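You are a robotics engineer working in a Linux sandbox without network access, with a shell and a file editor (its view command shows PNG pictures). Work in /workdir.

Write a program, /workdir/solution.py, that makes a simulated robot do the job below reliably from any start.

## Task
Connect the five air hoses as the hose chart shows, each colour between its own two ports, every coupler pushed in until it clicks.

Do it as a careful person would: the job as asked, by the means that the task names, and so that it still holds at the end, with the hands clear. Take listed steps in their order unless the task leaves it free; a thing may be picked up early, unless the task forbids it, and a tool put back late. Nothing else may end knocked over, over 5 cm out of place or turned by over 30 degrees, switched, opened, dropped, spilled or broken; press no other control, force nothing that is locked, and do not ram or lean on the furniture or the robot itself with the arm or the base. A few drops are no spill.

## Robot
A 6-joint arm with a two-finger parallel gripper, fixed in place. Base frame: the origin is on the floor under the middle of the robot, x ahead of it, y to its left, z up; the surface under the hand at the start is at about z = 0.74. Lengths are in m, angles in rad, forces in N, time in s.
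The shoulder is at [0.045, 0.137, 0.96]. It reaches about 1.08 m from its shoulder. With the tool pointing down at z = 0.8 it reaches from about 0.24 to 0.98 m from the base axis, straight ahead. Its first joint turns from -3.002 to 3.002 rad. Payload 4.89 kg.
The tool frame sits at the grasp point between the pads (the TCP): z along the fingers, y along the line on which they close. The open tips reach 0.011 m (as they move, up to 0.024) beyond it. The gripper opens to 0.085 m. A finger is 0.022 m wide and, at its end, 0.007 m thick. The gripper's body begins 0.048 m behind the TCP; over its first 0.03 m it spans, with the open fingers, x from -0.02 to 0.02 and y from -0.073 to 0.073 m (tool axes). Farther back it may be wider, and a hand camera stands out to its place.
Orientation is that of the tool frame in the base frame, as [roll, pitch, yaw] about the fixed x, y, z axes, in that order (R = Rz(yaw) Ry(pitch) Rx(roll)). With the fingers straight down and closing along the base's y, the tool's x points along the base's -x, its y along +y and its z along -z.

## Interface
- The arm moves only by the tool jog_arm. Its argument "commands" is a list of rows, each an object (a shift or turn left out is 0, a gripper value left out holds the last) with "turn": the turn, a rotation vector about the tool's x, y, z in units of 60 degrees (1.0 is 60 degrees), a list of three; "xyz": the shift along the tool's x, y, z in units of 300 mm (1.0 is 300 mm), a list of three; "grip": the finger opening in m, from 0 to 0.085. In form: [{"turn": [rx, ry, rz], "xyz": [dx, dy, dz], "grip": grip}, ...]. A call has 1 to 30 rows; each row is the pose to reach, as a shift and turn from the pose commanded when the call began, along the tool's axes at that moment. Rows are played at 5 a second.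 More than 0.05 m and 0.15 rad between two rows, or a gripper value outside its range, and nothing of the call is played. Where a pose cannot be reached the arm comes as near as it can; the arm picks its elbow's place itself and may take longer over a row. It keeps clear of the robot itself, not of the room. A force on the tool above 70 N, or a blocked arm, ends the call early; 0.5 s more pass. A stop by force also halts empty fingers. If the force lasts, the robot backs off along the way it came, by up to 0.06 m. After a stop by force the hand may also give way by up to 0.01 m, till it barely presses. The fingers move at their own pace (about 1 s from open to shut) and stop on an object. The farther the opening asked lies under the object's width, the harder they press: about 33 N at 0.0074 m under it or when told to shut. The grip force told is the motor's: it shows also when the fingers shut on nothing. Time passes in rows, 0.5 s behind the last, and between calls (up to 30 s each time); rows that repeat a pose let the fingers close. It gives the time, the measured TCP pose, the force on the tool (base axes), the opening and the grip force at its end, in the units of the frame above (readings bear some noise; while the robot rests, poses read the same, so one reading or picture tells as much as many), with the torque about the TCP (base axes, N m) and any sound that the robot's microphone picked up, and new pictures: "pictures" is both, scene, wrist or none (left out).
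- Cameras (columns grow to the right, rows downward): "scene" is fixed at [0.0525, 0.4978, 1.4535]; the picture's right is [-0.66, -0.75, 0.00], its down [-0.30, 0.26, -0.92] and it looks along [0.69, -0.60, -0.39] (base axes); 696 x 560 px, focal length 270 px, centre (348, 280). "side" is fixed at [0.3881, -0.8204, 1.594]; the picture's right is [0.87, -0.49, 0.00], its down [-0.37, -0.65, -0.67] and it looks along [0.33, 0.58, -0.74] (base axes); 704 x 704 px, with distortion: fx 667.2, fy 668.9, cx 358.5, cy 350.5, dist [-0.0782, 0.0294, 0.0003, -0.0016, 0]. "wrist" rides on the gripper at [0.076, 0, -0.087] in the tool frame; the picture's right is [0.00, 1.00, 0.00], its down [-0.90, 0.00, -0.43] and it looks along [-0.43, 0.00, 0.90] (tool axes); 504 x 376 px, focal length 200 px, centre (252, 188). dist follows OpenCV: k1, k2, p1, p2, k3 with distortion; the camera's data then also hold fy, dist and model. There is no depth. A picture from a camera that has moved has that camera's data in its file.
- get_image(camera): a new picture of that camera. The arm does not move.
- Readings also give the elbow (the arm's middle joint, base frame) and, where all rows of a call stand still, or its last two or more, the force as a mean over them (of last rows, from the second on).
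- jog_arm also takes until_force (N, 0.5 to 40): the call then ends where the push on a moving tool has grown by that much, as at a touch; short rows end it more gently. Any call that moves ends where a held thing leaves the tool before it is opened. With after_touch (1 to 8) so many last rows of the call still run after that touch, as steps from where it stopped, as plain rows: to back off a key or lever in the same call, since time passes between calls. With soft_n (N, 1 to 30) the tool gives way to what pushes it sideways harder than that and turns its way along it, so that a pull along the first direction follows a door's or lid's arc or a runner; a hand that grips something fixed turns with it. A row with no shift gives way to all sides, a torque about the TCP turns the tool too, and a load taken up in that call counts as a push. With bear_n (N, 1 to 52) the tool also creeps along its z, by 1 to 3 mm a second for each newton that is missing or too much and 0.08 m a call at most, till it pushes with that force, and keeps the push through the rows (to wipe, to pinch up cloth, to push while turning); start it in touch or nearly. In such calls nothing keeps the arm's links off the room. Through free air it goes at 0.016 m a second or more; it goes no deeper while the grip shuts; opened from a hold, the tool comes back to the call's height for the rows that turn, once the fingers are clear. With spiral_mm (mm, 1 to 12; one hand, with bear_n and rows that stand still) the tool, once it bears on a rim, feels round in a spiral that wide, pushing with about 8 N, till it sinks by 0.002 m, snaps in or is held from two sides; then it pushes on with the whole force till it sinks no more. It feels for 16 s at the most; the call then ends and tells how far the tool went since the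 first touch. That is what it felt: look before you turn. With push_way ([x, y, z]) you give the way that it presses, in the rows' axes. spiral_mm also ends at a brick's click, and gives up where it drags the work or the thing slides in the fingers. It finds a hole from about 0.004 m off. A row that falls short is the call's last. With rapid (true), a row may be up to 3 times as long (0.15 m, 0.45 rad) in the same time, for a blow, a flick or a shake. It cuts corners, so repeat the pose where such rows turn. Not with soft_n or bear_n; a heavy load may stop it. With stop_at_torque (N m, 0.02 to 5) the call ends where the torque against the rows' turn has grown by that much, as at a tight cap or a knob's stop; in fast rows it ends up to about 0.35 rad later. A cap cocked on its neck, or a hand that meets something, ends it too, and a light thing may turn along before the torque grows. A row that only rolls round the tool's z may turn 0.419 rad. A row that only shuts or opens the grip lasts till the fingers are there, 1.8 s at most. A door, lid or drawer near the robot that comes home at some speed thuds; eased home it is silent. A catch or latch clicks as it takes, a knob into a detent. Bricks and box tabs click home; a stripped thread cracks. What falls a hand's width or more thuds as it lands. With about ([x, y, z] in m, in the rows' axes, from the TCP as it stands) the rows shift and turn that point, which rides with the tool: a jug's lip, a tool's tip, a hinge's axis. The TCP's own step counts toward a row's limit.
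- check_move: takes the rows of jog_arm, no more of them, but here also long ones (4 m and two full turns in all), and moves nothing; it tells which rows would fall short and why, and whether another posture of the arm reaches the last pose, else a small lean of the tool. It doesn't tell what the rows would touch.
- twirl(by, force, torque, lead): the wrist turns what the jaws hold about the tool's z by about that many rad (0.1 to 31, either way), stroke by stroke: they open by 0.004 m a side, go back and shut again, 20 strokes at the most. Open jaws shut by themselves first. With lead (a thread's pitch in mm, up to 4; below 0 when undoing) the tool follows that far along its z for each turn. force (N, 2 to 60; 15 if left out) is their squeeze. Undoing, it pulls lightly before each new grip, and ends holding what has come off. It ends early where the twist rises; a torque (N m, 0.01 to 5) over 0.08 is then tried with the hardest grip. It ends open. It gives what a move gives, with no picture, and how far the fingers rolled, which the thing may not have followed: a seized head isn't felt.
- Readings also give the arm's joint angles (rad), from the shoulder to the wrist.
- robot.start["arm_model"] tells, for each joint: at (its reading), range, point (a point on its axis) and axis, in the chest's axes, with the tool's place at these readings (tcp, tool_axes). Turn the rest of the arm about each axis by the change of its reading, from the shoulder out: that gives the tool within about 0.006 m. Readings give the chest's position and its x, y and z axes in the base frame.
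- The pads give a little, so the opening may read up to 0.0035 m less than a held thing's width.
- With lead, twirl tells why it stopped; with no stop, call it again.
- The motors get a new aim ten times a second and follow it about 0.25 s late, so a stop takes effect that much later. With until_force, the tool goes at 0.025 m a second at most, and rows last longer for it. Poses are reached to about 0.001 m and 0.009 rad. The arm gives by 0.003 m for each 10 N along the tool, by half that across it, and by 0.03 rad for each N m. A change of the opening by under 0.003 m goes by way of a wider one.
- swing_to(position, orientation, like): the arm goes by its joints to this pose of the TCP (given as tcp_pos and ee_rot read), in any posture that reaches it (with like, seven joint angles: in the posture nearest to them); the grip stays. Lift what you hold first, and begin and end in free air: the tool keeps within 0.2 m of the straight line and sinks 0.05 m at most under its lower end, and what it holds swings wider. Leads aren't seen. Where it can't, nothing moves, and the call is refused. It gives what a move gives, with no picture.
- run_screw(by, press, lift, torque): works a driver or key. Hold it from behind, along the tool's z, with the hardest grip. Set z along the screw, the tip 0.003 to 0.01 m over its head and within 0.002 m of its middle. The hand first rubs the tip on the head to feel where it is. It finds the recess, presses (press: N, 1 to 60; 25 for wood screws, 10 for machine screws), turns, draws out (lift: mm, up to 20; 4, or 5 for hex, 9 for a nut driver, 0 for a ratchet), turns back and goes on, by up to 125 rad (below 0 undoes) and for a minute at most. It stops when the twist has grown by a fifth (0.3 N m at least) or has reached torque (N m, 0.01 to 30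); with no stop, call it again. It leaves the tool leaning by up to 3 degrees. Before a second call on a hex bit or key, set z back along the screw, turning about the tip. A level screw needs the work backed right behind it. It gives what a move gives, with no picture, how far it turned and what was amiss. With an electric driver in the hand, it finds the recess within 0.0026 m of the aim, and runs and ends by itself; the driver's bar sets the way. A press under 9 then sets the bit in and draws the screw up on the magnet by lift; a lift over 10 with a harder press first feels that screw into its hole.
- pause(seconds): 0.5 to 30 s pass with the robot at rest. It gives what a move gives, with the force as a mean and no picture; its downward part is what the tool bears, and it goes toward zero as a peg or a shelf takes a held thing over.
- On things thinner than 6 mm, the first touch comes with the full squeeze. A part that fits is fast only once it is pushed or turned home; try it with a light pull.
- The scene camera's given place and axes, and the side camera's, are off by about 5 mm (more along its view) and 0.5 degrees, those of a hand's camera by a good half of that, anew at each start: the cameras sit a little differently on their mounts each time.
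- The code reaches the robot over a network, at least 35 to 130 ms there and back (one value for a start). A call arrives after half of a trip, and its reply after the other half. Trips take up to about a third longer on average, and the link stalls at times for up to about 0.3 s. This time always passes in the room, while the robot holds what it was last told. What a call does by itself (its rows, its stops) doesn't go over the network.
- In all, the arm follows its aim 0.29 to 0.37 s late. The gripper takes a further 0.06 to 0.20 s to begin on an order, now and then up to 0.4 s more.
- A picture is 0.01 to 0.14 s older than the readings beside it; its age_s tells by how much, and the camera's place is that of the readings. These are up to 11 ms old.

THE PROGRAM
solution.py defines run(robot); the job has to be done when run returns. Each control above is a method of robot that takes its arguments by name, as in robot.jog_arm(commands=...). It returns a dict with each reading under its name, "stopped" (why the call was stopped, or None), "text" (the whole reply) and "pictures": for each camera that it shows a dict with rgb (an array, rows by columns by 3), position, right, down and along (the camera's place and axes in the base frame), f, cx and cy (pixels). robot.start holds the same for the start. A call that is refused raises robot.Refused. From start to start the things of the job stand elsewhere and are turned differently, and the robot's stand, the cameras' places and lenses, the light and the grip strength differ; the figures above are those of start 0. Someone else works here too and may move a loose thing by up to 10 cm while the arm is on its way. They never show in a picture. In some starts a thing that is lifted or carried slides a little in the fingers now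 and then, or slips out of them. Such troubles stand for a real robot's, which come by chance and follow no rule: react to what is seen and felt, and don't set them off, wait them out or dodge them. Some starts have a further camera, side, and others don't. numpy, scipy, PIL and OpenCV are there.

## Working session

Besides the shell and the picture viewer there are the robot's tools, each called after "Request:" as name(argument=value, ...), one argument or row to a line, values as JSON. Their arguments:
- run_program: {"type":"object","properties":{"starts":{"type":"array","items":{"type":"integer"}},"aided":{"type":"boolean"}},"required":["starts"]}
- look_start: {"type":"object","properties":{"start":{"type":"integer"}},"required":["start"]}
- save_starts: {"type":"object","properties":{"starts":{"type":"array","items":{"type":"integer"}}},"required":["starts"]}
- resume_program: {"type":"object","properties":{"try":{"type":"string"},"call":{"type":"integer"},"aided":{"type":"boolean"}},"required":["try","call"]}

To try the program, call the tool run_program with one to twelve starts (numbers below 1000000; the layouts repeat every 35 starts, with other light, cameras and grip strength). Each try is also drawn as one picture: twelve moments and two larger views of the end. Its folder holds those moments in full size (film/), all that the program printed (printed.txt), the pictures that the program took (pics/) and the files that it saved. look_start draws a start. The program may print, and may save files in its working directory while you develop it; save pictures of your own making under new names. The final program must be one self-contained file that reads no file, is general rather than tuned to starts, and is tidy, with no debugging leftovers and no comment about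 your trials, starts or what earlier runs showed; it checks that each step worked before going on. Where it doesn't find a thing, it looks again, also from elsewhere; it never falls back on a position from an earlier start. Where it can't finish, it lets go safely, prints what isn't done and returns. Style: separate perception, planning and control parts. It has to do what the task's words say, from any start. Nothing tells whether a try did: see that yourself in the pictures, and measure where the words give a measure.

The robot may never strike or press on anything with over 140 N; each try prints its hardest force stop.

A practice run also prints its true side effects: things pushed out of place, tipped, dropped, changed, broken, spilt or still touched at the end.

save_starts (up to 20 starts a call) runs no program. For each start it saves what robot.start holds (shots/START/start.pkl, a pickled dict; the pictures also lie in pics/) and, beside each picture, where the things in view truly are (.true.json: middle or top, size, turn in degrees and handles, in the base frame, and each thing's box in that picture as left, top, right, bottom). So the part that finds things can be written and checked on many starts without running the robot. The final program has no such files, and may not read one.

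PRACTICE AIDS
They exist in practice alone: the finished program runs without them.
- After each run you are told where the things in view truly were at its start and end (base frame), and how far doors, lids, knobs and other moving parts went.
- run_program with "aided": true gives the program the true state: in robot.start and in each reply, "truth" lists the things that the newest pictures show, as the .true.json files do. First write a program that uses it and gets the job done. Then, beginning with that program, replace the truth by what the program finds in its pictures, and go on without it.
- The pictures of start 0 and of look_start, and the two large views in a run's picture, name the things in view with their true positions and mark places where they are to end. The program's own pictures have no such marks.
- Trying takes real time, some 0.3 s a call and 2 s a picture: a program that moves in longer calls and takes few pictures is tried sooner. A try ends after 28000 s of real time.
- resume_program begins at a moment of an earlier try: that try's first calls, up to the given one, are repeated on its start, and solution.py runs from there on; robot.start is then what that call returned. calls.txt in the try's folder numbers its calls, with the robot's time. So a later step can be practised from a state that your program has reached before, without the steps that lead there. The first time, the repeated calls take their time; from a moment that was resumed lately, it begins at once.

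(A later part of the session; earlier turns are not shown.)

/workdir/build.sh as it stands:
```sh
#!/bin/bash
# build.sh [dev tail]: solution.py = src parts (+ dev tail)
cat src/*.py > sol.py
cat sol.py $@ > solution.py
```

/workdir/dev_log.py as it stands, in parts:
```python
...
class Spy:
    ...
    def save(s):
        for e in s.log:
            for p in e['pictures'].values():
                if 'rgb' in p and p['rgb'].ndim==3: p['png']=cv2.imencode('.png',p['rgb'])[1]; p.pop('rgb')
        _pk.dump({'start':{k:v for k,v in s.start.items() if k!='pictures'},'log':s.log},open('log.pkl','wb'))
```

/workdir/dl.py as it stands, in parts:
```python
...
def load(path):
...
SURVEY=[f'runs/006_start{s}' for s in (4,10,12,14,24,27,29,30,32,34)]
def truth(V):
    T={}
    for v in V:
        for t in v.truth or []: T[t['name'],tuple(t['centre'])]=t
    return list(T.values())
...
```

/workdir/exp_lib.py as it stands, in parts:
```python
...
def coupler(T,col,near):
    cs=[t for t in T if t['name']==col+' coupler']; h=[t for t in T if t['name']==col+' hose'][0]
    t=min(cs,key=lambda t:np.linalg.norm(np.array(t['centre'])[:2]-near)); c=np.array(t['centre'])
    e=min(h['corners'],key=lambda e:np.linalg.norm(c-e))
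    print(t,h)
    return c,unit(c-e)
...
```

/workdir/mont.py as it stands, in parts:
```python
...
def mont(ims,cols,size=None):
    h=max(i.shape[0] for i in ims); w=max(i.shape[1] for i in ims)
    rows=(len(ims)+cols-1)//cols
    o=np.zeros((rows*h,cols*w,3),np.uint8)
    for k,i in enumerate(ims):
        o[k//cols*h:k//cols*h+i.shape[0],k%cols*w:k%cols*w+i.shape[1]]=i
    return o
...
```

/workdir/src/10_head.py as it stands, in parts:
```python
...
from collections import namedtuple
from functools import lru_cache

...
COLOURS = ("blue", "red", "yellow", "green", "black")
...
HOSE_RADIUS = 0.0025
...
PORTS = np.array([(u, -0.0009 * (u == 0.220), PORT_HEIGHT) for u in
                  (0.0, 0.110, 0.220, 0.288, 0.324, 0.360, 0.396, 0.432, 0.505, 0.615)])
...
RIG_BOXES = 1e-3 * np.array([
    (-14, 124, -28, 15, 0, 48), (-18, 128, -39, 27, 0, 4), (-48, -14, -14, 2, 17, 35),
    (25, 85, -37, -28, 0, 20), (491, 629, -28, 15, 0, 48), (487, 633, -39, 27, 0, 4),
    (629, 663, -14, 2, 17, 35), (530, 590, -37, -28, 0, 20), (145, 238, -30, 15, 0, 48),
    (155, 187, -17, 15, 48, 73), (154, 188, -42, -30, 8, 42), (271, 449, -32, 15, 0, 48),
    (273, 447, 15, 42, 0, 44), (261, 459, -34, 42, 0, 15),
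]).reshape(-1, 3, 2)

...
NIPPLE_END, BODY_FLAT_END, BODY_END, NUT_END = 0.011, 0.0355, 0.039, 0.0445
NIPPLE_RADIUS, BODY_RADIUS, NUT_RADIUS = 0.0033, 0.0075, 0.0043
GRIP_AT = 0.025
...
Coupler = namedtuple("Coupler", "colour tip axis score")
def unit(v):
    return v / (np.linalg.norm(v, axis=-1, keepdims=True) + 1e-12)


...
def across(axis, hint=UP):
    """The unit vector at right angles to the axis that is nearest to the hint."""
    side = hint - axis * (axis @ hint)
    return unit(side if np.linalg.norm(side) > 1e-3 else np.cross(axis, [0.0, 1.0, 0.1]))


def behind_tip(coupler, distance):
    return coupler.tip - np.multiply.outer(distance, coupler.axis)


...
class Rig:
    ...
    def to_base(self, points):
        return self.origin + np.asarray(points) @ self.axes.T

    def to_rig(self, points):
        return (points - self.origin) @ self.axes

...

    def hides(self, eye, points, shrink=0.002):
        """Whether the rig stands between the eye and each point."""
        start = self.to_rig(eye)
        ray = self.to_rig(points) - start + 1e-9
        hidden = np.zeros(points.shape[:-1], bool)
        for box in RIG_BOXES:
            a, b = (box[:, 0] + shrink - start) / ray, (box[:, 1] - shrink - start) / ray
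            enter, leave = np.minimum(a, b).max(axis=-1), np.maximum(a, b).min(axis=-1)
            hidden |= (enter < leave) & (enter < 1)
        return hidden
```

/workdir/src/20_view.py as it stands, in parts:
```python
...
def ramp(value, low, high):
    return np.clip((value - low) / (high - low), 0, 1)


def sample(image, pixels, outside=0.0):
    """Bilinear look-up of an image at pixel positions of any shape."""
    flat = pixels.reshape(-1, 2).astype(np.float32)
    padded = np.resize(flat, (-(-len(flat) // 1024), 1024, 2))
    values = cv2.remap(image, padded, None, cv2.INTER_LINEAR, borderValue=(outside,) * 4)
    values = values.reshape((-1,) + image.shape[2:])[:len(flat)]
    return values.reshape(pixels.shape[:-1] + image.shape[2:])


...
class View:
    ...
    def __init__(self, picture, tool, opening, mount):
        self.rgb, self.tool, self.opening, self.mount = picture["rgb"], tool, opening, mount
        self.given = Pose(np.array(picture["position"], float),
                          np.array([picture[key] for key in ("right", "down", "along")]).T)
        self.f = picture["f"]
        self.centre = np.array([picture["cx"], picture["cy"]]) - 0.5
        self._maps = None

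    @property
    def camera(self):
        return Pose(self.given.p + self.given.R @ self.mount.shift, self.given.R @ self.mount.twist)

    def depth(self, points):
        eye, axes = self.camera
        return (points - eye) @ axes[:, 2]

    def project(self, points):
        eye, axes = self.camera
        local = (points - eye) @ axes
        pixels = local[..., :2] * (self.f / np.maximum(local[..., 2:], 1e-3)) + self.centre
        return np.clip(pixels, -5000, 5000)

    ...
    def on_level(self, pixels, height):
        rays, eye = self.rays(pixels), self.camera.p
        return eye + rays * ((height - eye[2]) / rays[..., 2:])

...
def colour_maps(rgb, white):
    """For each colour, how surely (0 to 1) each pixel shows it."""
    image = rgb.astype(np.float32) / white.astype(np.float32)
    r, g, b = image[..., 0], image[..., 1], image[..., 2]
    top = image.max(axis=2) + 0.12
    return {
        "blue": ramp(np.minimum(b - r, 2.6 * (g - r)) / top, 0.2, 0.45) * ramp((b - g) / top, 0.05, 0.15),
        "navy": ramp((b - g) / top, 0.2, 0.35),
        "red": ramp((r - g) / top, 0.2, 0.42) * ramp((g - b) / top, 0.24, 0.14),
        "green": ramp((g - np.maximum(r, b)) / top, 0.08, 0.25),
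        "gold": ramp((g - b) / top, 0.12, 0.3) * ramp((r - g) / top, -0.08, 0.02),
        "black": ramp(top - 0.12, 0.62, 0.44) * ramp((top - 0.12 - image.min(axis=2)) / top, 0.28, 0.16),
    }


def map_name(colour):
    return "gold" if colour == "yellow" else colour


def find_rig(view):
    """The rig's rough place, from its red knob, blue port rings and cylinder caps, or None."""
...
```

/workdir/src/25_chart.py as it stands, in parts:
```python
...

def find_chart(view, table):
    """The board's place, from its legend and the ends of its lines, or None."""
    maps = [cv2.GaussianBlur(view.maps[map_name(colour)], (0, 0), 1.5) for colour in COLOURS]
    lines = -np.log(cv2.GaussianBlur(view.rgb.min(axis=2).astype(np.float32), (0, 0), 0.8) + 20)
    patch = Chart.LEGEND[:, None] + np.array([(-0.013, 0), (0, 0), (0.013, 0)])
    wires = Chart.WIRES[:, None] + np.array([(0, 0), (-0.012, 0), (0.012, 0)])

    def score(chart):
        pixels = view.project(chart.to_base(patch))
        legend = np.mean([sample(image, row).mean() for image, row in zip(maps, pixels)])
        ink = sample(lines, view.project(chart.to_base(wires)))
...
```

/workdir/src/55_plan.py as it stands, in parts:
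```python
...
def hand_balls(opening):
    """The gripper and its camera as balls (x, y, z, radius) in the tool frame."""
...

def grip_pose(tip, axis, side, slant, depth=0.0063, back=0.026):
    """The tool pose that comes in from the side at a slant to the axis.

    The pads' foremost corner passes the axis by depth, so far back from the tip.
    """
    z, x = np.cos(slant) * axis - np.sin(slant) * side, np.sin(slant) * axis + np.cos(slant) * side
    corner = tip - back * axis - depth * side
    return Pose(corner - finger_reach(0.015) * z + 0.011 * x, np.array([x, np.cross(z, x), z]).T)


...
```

View /workdir/v/a.png

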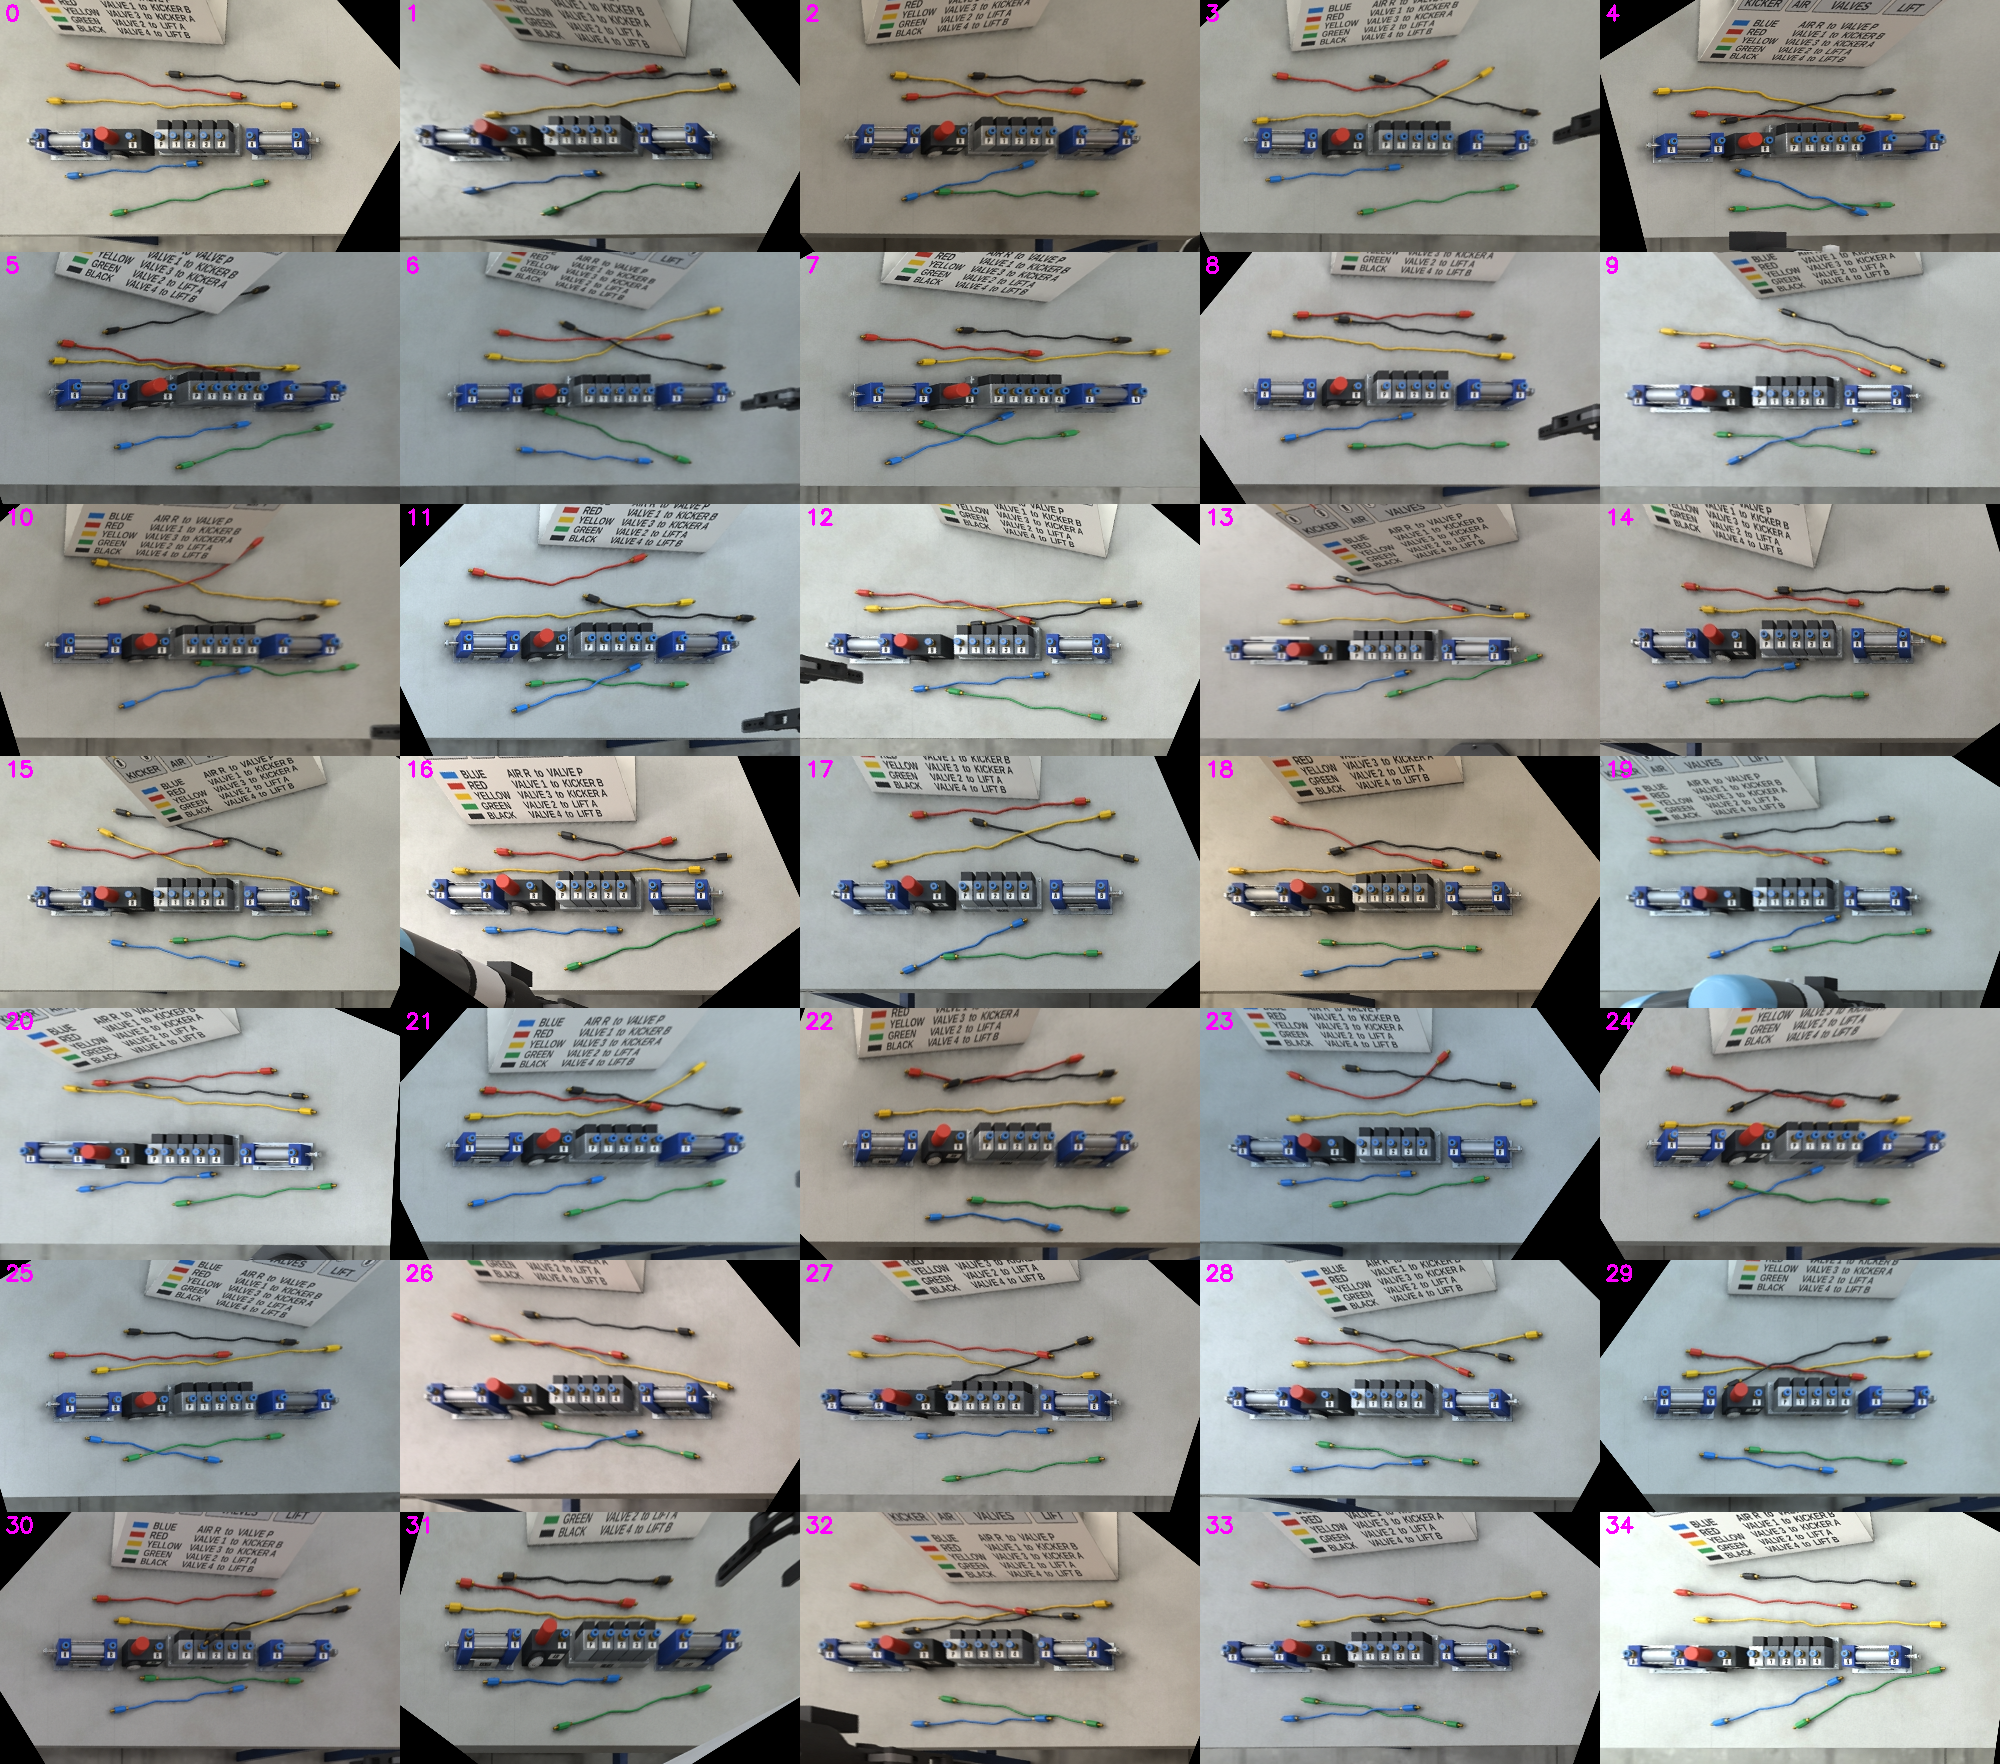

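```bash
cd /workdir
python - <<'EOF'
s=open('src/10_head.py').read()
i=s.index("\n    def hides(self, eye")
s=s[:i]+'''
    def first_hit(self, eye, rays):
        """How many of its lengths each ray runs before it meets the rig."""
        start, rays = self.to_rig(eye), (rays @ self.axes + 1e-9).astype(np.float32)
        nearest = np.full(rays.shape[:-1], np.inf, np.float32)
        for box in RIG_BOXES:
            a, b = (box[:, 0] - start).astype(np.float32) / rays, (box[:, 1] - start).astype(np.float32) / rays
            enter, leave = np.minimum(a, b).max(axis=-1), np.maximum(a, b).min(axis=-1)
            nearest = np.where((enter < leave) & (enter > 0), np.minimum(nearest, enter), nearest)
        return nearest


'''
s=s.replace('''    (273, 447, 15, 42, 0, 44), (261, 459, -34, 42, 0, 15),
]).reshape(-1, 3, 2)''','''    (273, 447, 15, 42, 0, 44), (261, 459, -34, 42, 0, 15),
] + [(u - 7, u + 7, -7, 7, 48, 56) for u in 1e3 * PORTS[:, 0]]).reshape(-1, 3, 2)''')
open('src/10_head.py','w').write(s)
s=open('src/25_chart.py').read()
i=s.index("    def hides"); j=s.index("def find_chart")
s=s[:i]+'''    def first_hit(self, eye, rays):
        """How many of its lengths each ray runs before it meets the board."""
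        normal = np.cross(self.right, self.slope)
        run = (self.foot - eye) @ normal / (rays @ normal + 1e-9)
        offset = eye + rays * run[..., None] - self.foot
        on_board = (np.abs(offset @ self.right) < self.HALF_WIDTH) & (offset[..., 2] > 0)
        return np.where(on_board & (run > 0) & (offset @ self.slope < self.LENGTH), run, np.inf)


'''+s[j:]
open('src/25_chart.py','w').write(s)
# hand model moves to the parts
s=open('src/55_plan.py').read(); j=s.index("def grip_pose")
open('src/15_hand.py','w').write(s[:j]); open('src/55_plan.py','w').write(s[j:])
s=open('src/20_view.py').read()
s=s.replace("        self._maps = None\n\n","        self.cover = self.free = self.plain = None\n\n",1)
s=s.replace('''    @property
    def maps(self):
        if self._maps is None:
            self._maps = colour_maps(self.rgb, self.mount.white)
        return self._maps
''','''    @cached_property
    def maps(self):
        return colour_maps(self.rgb, self.mount.white)

    def mask(self, solids):
        """Notes where the gripper fills the picture, and how far off the known solids are."""
        height, width = self.rgb.shape[:2]
        rays = self.rays(np.stack(np.meshgrid(np.arange(0.5, width, 2), np.arange(0.5, height, 2)), axis=-1))
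        cover = np.min([solid.first_hit(self.camera.p, rays) for solid in solids], axis=0)
        self.cover = cv2.resize(np.minimum(cover, 9).astype(np.float32), (width, height), None, 0, 0, cv2.INTER_NEAREST)
        self.free = np.ones((height, width), np.float32)
        balls = hand_balls(round(self.opening, 3))
        centres = self.tool.p + balls[:, :3] @ self.tool.R.T
        pixels, depths = np.round(self.project(centres)).astype(np.int32), self.depth(centres)
        for side in (-1, 1):
            cv2.fillConvexPoly(self.free, cv2.convexHull(pixels[(balls[:, 3] == 0) & (side * balls[:, 1] > 0)]), 0)
        for pixel, depth, radius in zip(pixels, depths, balls[:, 3]):
            if radius > 0 and depth > 0.03:
                cv2.circle(self.free, pixel.tolist(), round((radius + 0.004) * self.f / depth), 0, -1)
        self.free[height * 7 // 8:] = 0
        self.plain = cv2.erode(self.free * (self.cover > 8), np.ones((3, 3), np.uint8))

    def shows(self, points, pixels):
        """1 where nothing known hides the point at its pixel, else 0."""
        return sample(self.free, pixels) * (self.depth(points) < sample(self.cover, pixels) + 0.003)
''')
s=s.replace('''        "gold": ramp(''','''        "yellow": ramp(''').replace('''def map_name(colour):
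    return "gold" if colour == "yellow" else colour


''','')
s=s.replace('''    """For each colour, how surely (0 to 1) each pixel shows it."""''','''    """For each colour, how surely (0 to 1) each pixel shows it. Brass counts as yellow."""''')
open('src/20_view.py','w').write(s)
s=open('src/25_chart.py').read().replace("map_name(colour)","colour"); open('src/25_chart.py','w').write(s)
s=open('src/10_head.py').read().replace("from functools import lru_cache","from functools import cached_property, lru_cache"); open('src/10_head.py','w').write(s)
s=open('dl.py').read().replace("gold=","yellow="); open('dl.py','w').write(s)
EOF
cat > src/30_hose.py <<'EOF'
VOXEL = 0.0025


def hose_cloud(views, colour, rig):
    """The points over the table that show the colour from nearly every side."""
    heights = rig.table + VOXEL * np.arange(1, 110)
    cells = []
    for view in views:
        lit = (view.maps[colour] * (view.plain if colour == "black" else view.free) > 0.6).astype(np.uint8)
        lit -= cv2.morphologyEx(lit, cv2.MORPH_OPEN, np.ones((31, 31), np.uint8))
        pixels = np.argwhere(lit)[:, ::-1]
        pixels = pixels[::1 + len(pixels) // 1500]
        points = rig.to_rig(view.on_level(pixels[:, None], heights[heights < view.camera.p[2] - 0.06, None]))
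        points = points[(np.abs(points[..., 0] - 0.3) < 0.75) & (np.abs(points[..., 1]) < 0.45)]
        cells.append((np.round(points / VOXEL).astype(np.int64) + 512) @ [1 << 20, 1 << 10, 1])
    cells = np.unique(np.concatenate(cells))
    points = rig.to_base(VOXEL * ((cells[:, None] >> [20, 10, 0] & 1023) - 512))
    tally = np.zeros((len(points), 3), np.float32)
    for view in views:
        pixels = view.project(points)
        shown = view.shows(points, pixels)
        hit = shown * ramp(sample(view.maps[colour], pixels), 0.1, 0.7)
        tally += np.stack([hit, shown - hit, hit * sample(view.plain, pixels)], axis=1)
        hopeful = tally[:, 1] < 0.25 * len(views)
        points, tally = points[hopeful], tally[hopeful]
    hits, misses, plain_hits = tally.T
    points = points[(hits > 2.4) & (misses < 0.25 * hits) & ((plain_hits > 1.5) | (colour != "black"))]
    points = points[rig.distance(points) > 0.002]
    return points[cKDTree(points).query_ball_point(points, 0.006, return_length=True) > 3]


# The stretches of a coupler and its hose: from, to, radius, whether of brass.
COUPLER_PARTS = ((0.0, 0.0015, 0.0022, True), (0.0015, NIPPLE_END, NIPPLE_RADIUS, True),
                 (NIPPLE_END, BODY_FLAT_END, 0.0078, False), (BODY_FLAT_END, BODY_END, 0.0064, False),
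                 (BODY_END, NUT_END, NUT_RADIUS, True), (NUT_END, 0.06, HOSE_RADIUS, False))


class Patch:
    """The pixels of a view round a place, to compare with a drawn coupler."""

    def __init__(self, view, colour, middle, reach, count):
        self.eye, self.colour = view.camera.p, colour
        self.pixel_size = max(view.depth(middle), 0.03) / view.f
        radius = reach / self.pixel_size
        step = max(1.0, radius * np.sqrt(np.pi / count))
        offsets = np.stack(np.meshgrid(*[np.arange(-radius, radius, step)] * 2), axis=-1)
        pixels = np.round(view.project(middle) + offsets[np.linalg.norm(offsets, axis=-1) < radius])
        shown = view.shows(middle, pixels) > 0.9
        pixels, self.share = pixels[shown], shown.mean()
        self.blur = 0.8 * step * self.pixel_size + 0.0002
        self.rays = unit(view.rays(pixels))
        self.body, self.brass = sample(view.maps[colour], pixels), sample(view.maps["yellow"], pixels)
        others = [sample(view.maps[other], pixels) for other in COLOURS if other not in (colour, "yellow", "black")]
        self.weight = 1 - 0.8 * np.max(others, axis=0)
        self.doubt = (1 - sample(view.plain, pixels)) * (colour == "black")

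    def draw(self, tips, axes):
        """For each coupler: how far each pixel shows its colour, shows brass, and lies near it."""
        offset = self.eye - tips
        cos = axes @ self.rays.T
        sin = np.sqrt(np.maximum(1 - cos ** 2, 0.01))
        aside = np.abs(np.cross(offset, axes) @ self.rays.T) / sin
        back = (cos * (offset @ self.rays.T) - np.sum(offset * axes, axis=1, keepdims=True)) / sin ** 2
        body, brass, nearest = 0.0, 0.0, np.inf
        for start, end, radius, is_brass in COUPLER_PARTS:
            bulge = np.sqrt(np.maximum(radius ** 2 - aside ** 2, 0)) * np.abs(cos)
            gap = np.maximum(aside - radius, np.maximum(start - back, back - end) * sin - bulge)
            cover = np.clip(0.5 - gap / (2 * self.blur), 0, 1)
            room = 1 - body - brass
            cover = np.where(cos < 0, np.minimum(cover, room), cover)
            kept = 1 - np.maximum(cover - room, 0) / (body + brass + 1e-9)
            body, brass = body * kept + cover * (not is_brass), brass * kept + cover * is_brass
            nearest = np.minimum(nearest, gap) if end <= NUT_END else nearest
        return body, brass, ramp(nearest, 0.0045 + self.blur, 0.002 + self.blur)

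    def compare(self, tips, axes):
        """For each coupler: the errors of all pixels, and what they would be on a bare table."""
        body, brass, near = self.draw(tips, axes)
        if self.colour == "yellow":
            return (body + brass - self.body) * near * self.weight, (body + brass) * self.weight
        error = (body - self.body) * np.where(body < self.body, 1 - self.doubt, 1)
        weight = np.r_[self.weight, 1.5 * self.weight]
        return np.c_[error * near, (brass - self.brass) * near] * weight, np.c_[body, brass] * weight


def patches_at(views, colour, middle, reach, count, most=5):
    patches = [Patch(view, colour, middle, reach, count) for view in views if view.depth(middle) > 0.04]
    return sorted((patch for patch in patches if patch.share > 0.35), key=lambda patch: patch.pixel_size)[:most]


def likeness(patches, tips, axes):
    """For each patch and coupler: 1 for a perfect match, 0 for no better than a bare table."""
    pairs = [patch.compare(np.atleast_2d(tips), np.atleast_2d(axes)) for patch in patches]
    return np.array([1 - np.sum(error ** 2, axis=1) / (np.sum(bare ** 2, axis=1) + 2) for error, bare in pairs])


def fit_coupler(views, coupler):
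    """The coupler's pose that best explains the nearest views."""
    middle = behind_tip(coupler, GRIP_AT)
    patches = patches_at(views, coupler.colour, middle, 0.032, 3000)
    if len(patches) < 2:
        return coupler._replace(score=0.0)
    sides = np.array([across(coupler.axis), np.cross(coupler.axis, across(coupler.axis))])

    def pose(x):
        axis = unit(coupler.axis + x[:, 3:] @ sides / 0.02)
        return middle + x[:, :3] + GRIP_AT * axis, axis

    def errors(x):
        return np.concatenate([patch.compare(*pose(x))[0] for patch in patches], axis=1)

    tips, axes = pose(descend(errors, np.zeros(5))[None])
    return Coupler(coupler.colour, tips[0], axes[0], float(np.mean(likeness(patches, tips, axes))))


def descend(errors, x, rounds=12, probe=0.0003):
    """Gauss-Newton steps for a function that takes many parameter rows (in m) at once."""
    for _ in range(rounds):
        values = errors(x + np.r_[np.eye(len(x)), -np.eye(len(x)), np.zeros((1, len(x)))] * probe)
        slopes = (values[:len(x)] - values[len(x):-1]) / (2 * probe)
        step = -np.linalg.solve(slopes @ slopes.T + 1e4 * np.eye(len(x)), slopes @ values[-1])
        tries = x + np.array([0, 0.5, 1, 2, 4])[:, None] * step
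        best = np.sum(errors(tries) ** 2, axis=1).argmin()
        x = tries[best]
        if best == 0 or np.abs(step).max() < 2e-5:
            break
    return x


def find_couplers(views, colour, cloud, most=6):
    """The couplers at the thick places of a hose's cloud, the surest first."""
    index = np.arange(160) + 0.5
    rise, around = 1 - index / 80, index * 2.399963
    ways = np.c_[np.sqrt(1 - rise ** 2) * np.cos(around), np.sqrt(1 - rise ** 2) * np.sin(around), rise]
    axes = np.tile(ways, (3, 1))
    lengths = np.repeat(GRIP_AT + np.array([-0.005, 0, 0.005]), len(ways))[:, None]
    crowd = cKDTree(cloud).query_ball_point(cloud, 0.009, return_length=True)
    found = []
    while len(cloud) and crowd.max() > 45 and most:
        distance = np.linalg.norm(cloud - cloud[crowd.argmax()], axis=1)
        middle = cloud[distance < 0.016].mean(axis=0)
        crowd[distance < 0.024], most = 0, most - 1
        patches = patches_at(views, colour, middle, 0.034, 500)
        if len(patches) >= 2:
            scores = likeness(patches, middle + lengths * axes, axes).mean(axis=0)
            flipped = np.where(axes @ axes[scores.argmax()] < -0.5, scores, -np.inf)
            fits = [fit_coupler(views, Coupler(colour, middle + lengths[i] * axes[i], axes[i], 0.0))
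                    for i in (scores.argmax(), flipped.argmax())]
            found.append(max(fits, key=lambda fit: fit.score))
    return sorted(found, key=lambda coupler: -coupler.score)


EOF
./build.sh; cat >> dl.py <<'EOF'
def true_couplers(T,col):
    H=[t for t in T if t['name']==col+' hose']; out=[]
    for t in T:
        if t['name']==col+' coupler' and H:
            c=np.array(t['centre']); e=min(H[0]['corners'],key=lambda e:np.linalg.norm(c-e)); a=unit(c-e)
            out.append(Coupler(col,c+a*0.0195,a,1))
    return out
EOF
cat > t_find.py <<'EOF'
from dl import *
ims=[]
for p in SURVEY[int(sys.argv[1]):int(sys.argv[2])]:
    D,V,rig,m=load(p); chart=find_chart(V[1],rig.table); W=V[7:16]; t0=time.time()
    for v in W: v.mask([rig,chart])
    print(p,'mask',round(time.time()-t0,1)); T=truth(V)
    im=np.full((560,1000,3),255,np.uint8)
    for col,c in zip(COLOURS,((0,100,255),(255,0,0),(220,180,0),(0,170,0),(0,0,0))):
        t0=time.time(); cl=hose_cloud(W,col,rig); t1=time.time(); F=find_couplers(W,col,cl); t2=time.time()
        q=rig.to_rig(cl)*1000
        for x,y,z in q: im[int(np.clip(300-y*.8,0,559)),int(np.clip(150+x,0,999))]=c; im[int(np.clip(555-z*.8,0,559)),int(np.clip(150+x,0,999))]=c
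        s=''
        TC=true_couplers(T,col)
        for f in F:
            t=min(TC,key=lambda t:np.linalg.norm(behind_tip(t,.02)-behind_tip(f,.02))); e=np.linalg.norm(behind_tip(t,.02)-behind_tip(f,.02))*1000
            s+=f' [{f.score:.2f} {e:.1f}mm {np.degrees(np.arccos(np.clip(t.axis@f.axis,-1,1))):.0f}d]' if e<15 else f' ({f.score:.2f})'
        print(' ',col,len(cl),f'{t1-t0:.1f}s {t2-t1:.1f}s',s)
    ims.append(cv2.erode(im,np.ones((2,2),np.uint8)))
save('v/a.png',mont(ims,2))
EOF
python t_find.py 0 4
```

```text
runs/006_start4 mask 2.2Traceback (most recent call last):
  File "/workdir/t_find.py", line 9, in <module>
    t0=time.time(); cl=hose_cloud(W,col,rig); t1=time.time(); F=find_couplers(W,col,cl); t2=time.time()
                                                                ~~~~~~~~~~~~~^^^^^^^^^^
  File "/workdir/sol.py", line 546, in find_couplers
    patches = patches_at(views, colour, middle, 0.034, 500)
  File "/workdir/sol.py", line 490, in patches_at
    patches = [Patch(view, colour, middle, reach, count) for view in views if view.depth(middle) > 0.04]
               ~~~~~^^^^^^^^^^^^^^^^^^^^^^^^^^^^^^^^^^^^
  File "/workdir/sol.py", line 455, in __init__
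    self.body, self.brass = sample(view.maps[colour], pixels), sample(view.maps["yellow"], pixels)
                            ~~~~~~^^^^^^^^^^^^^^^^^^^^^^^^^^^
  File "/workdir/sol.py", line 152, in sample
    values = cv2.remap(image, padded, None, cv2.INTER_LINEAR, borderValue=(outside,) * 4)
cv2.error: OpenCV(4.12.0) /io/opencv/modules/imgproc/src/imgwarp.cpp:1703: error: (-215:Assertion failed) !_map1.empty() in function 'remap'
```

View /workdir/v/a.png

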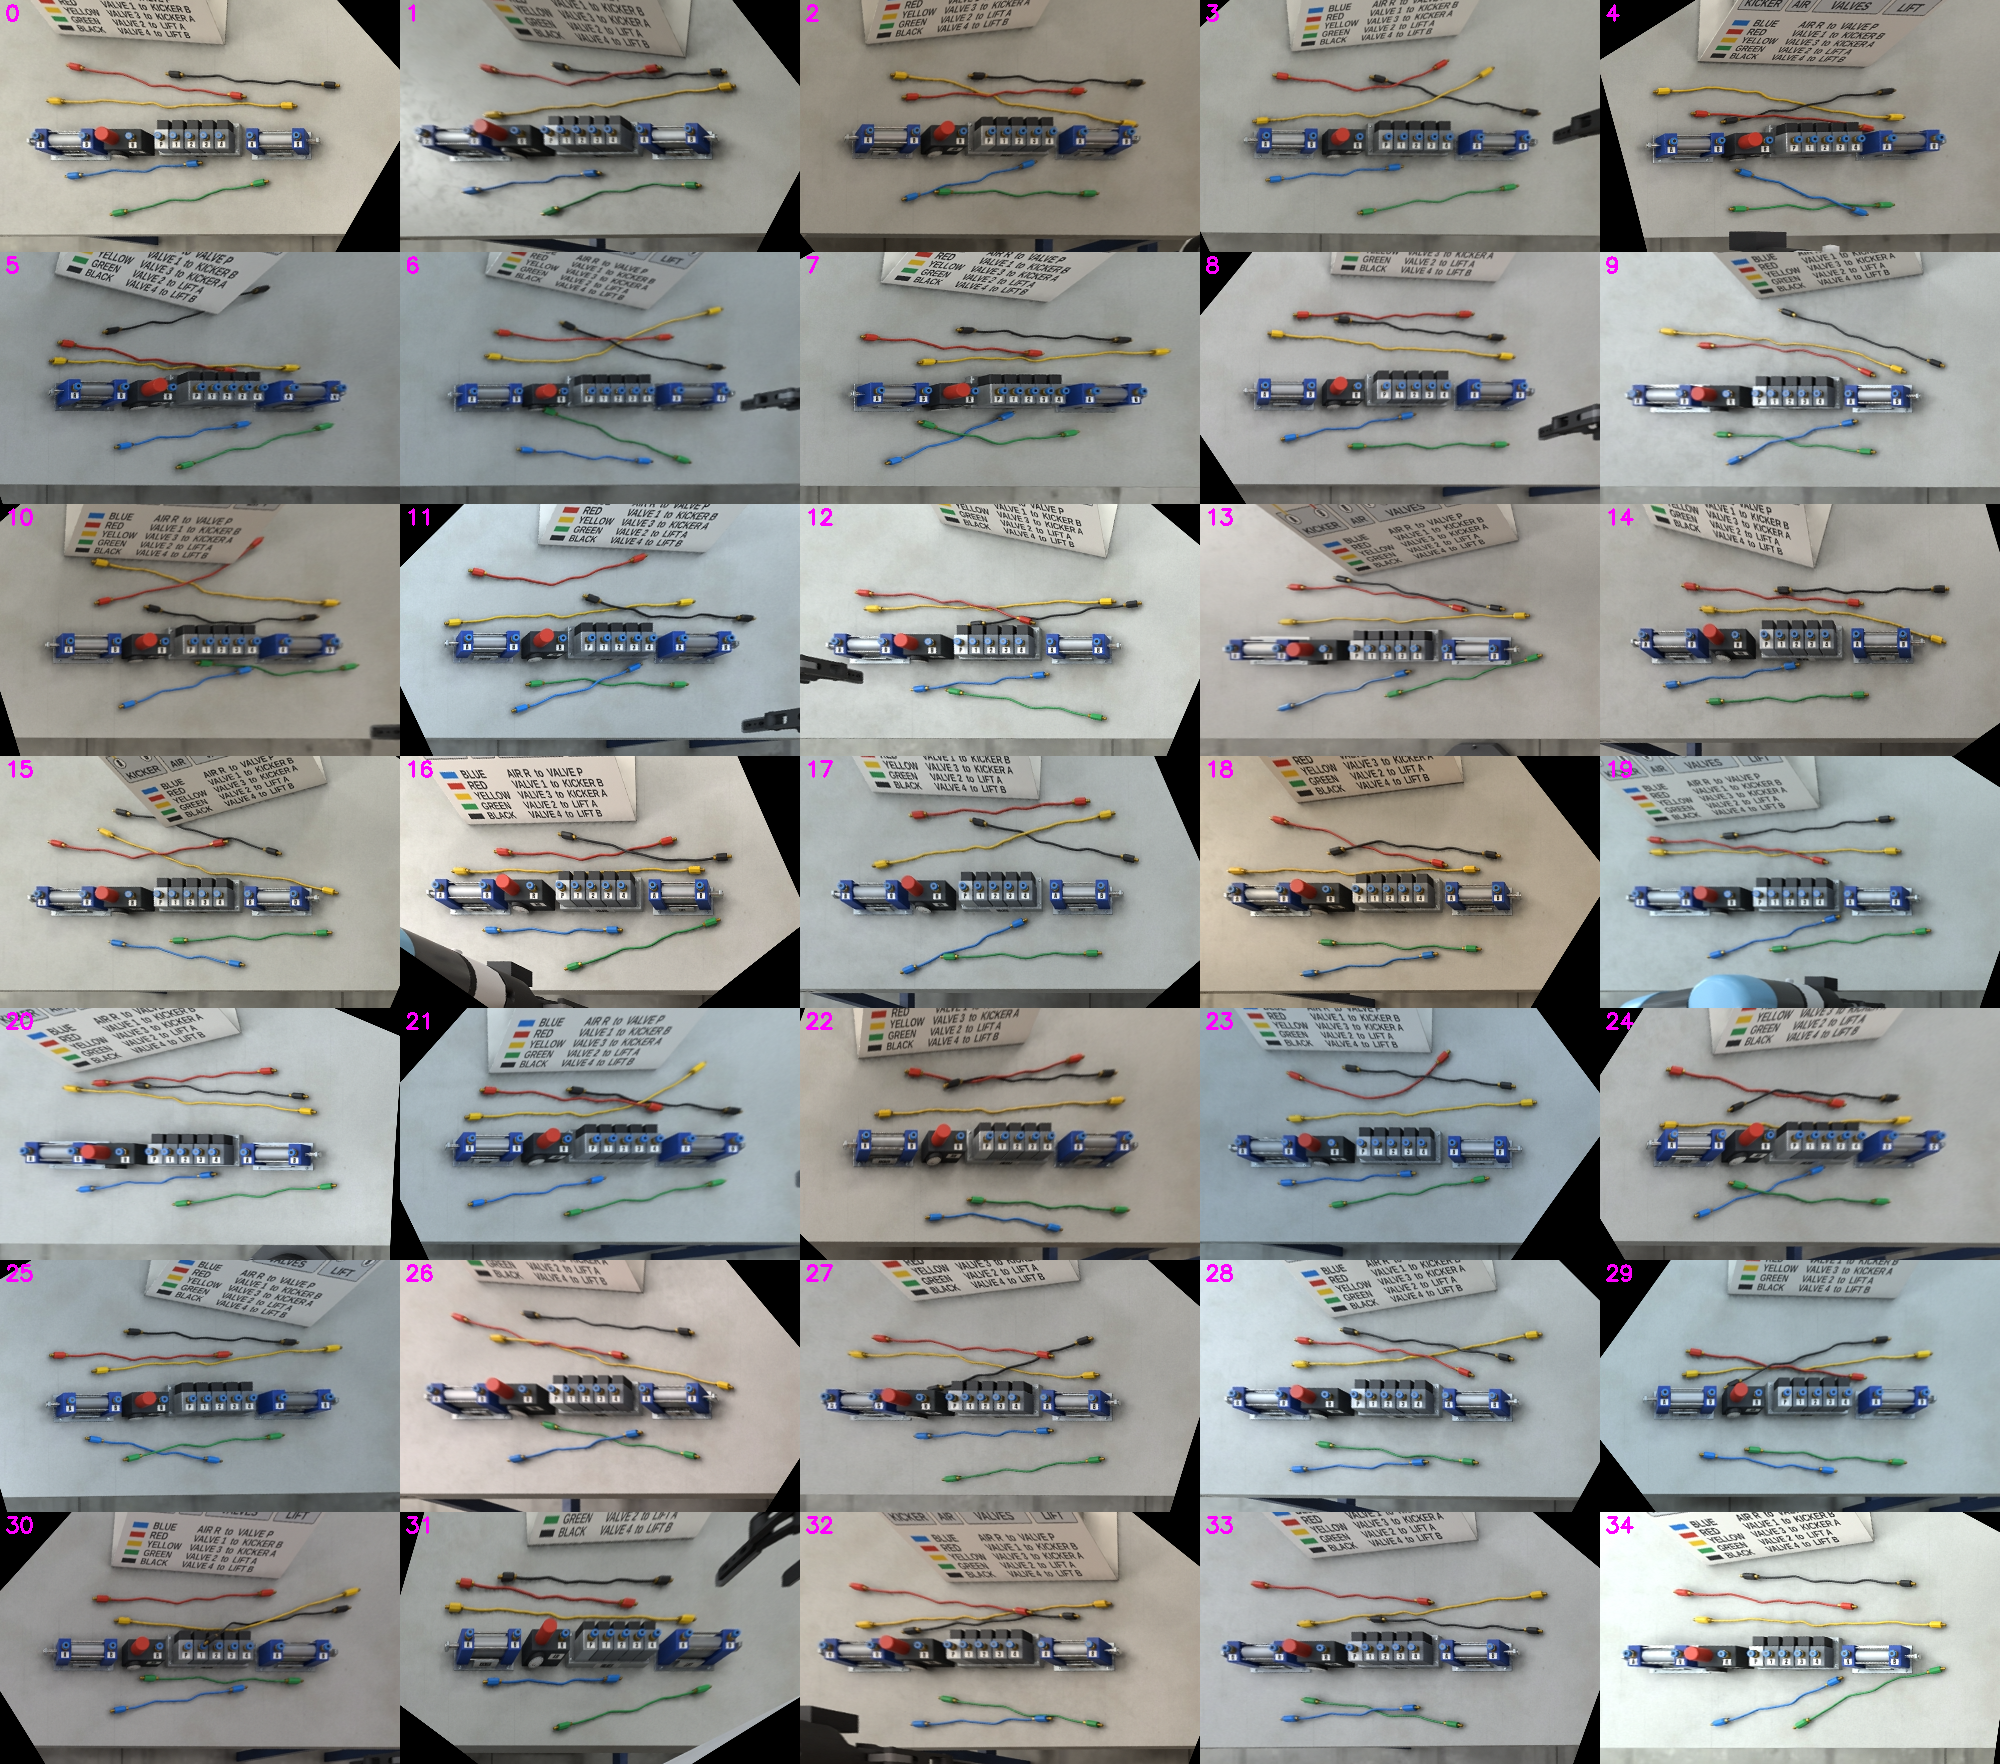

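```bash
cd /workdir; sed -i 's|np.resize(flat, (-(-len(flat) // 1024), 1024, 2))|np.resize(flat, (len(flat) // 1024 + 1, 1024, 2))|' src/20_view.py; ./build.sh; python t_find.py 0 4
```

```text
runs/006_start4 mask 2.2
  blue 1934 2.1s 6.5s  [0.85 1.1mm 2d] (0.59) [0.46 8.6mm 155d] (0.43) (0.28) (0.27)
  red 2690 0.7s 7.2s  [0.90 1.2mm 5d] [0.89 1.6mm 1d] (0.38) (0.34) (0.31) (0.22)
  yellow 2682 1.0s 5.9s  [0.97 2.5mm 4d] [0.96 1.1mm 6d] [0.96 1.0mm 5d] [0.96 1.3mm 8d] [0.96 1.3mm 8d] (0.66)
  green 1887 0.5s 5.7s  [0.93 1.0mm 1d] [0.93 0.7mm 1d] (0.28) (0.27) (0.23) (0.19)
  black 7903 2.1s 5.3s  [0.81 1.2mm 4d] (0.80) [0.76 1.7mm 6d] (0.70) (0.67) (0.62)
runs/006_start10 mask 2.1
  blue 2209 1.7s 5.8s  [0.88 1.1mm 1d] [0.88 1.2mm 1d] (0.57) (0.35) (0.32) (0.19)
  red 2392 0.7s 3.5s  [0.91 1.6mm 5d] [0.82 0.8mm 3d] (0.36) (0.34)
  yellow 3504 0.9s 4.5s  [0.96 1.4mm 5d] [0.96 1.3mm 5d] [0.92 1.9mm 3d] [0.91 1.9mm 5d] (0.67) (0.58)
  green 1779 0.6s 5.7s  [0.91 1.8mm 1d] [0.91 1.4mm 2d] (0.38) (0.23) (0.22) (0.21)
  black 6175 1.9s 5.4s  [0.80 1.1mm 5d] (0.80) [0.78 1.9mm 6d] (0.72) (0.65) (0.42)
runs/006_start12 mask 2.0
  blue 2743 1.6s 4.9s  [0.88 0.9mm 1d] [0.85 0.8mm 1d] (0.66) (0.56) (0.47) (0.30)
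  red 2447 0.7s 6.0s  [0.90 1.2mm 4d] [0.90 0.9mm 3d] (0.41) (0.36) (0.31) (0.07)
  yellow 3668 1.0s 6.0s  [0.97 2.1mm 5d] [0.96 0.9mm 5d] [0.94 4.5mm 9d] [0.93 1.3mm 5d] [0.93 1.2mm 5d] (0.72)
  green 1632 0.5s 5.8s  [0.92 1.3mm 1d] (0.41) (0.32) (0.23) (0.19)
  black 7263 1.7s 5.4s  (0.81) [0.76 1.8mm 5d] [0.71 0.6mm 3d] (0.69) (0.69) (0.44)
runs/006_start14 mask 1.7
  blue 1938 1.6s 3.8s  [0.86 1.1mm 1d] [0.83 0.7mm 3d] (0.45) (0.16)
  red 1700 0.7s 4.2s  [0.91 0.9mm 2d] [0.89 0.9mm 5d] (0.55) (0.30)
  yellow 2608 0.9s 5.1s  [0.97 0.8mm 2d] [0.96 0.3mm 4d] [0.96 0.6mm 7d] [0.96 0.3mm 4d] (0.82) (0.45)
  green 1854 0.3s 5.1s  [0.93 1.3mm 2d] [0.92 0.7mm 1d] (0.44) (0.32) (0.24) (0.23)
  black 5048 1.2s 3.9s  [0.80 1.0mm 3d] [0.79 2.5mm 7d] (0.79) (0.78) (0.72) (0.62)
```

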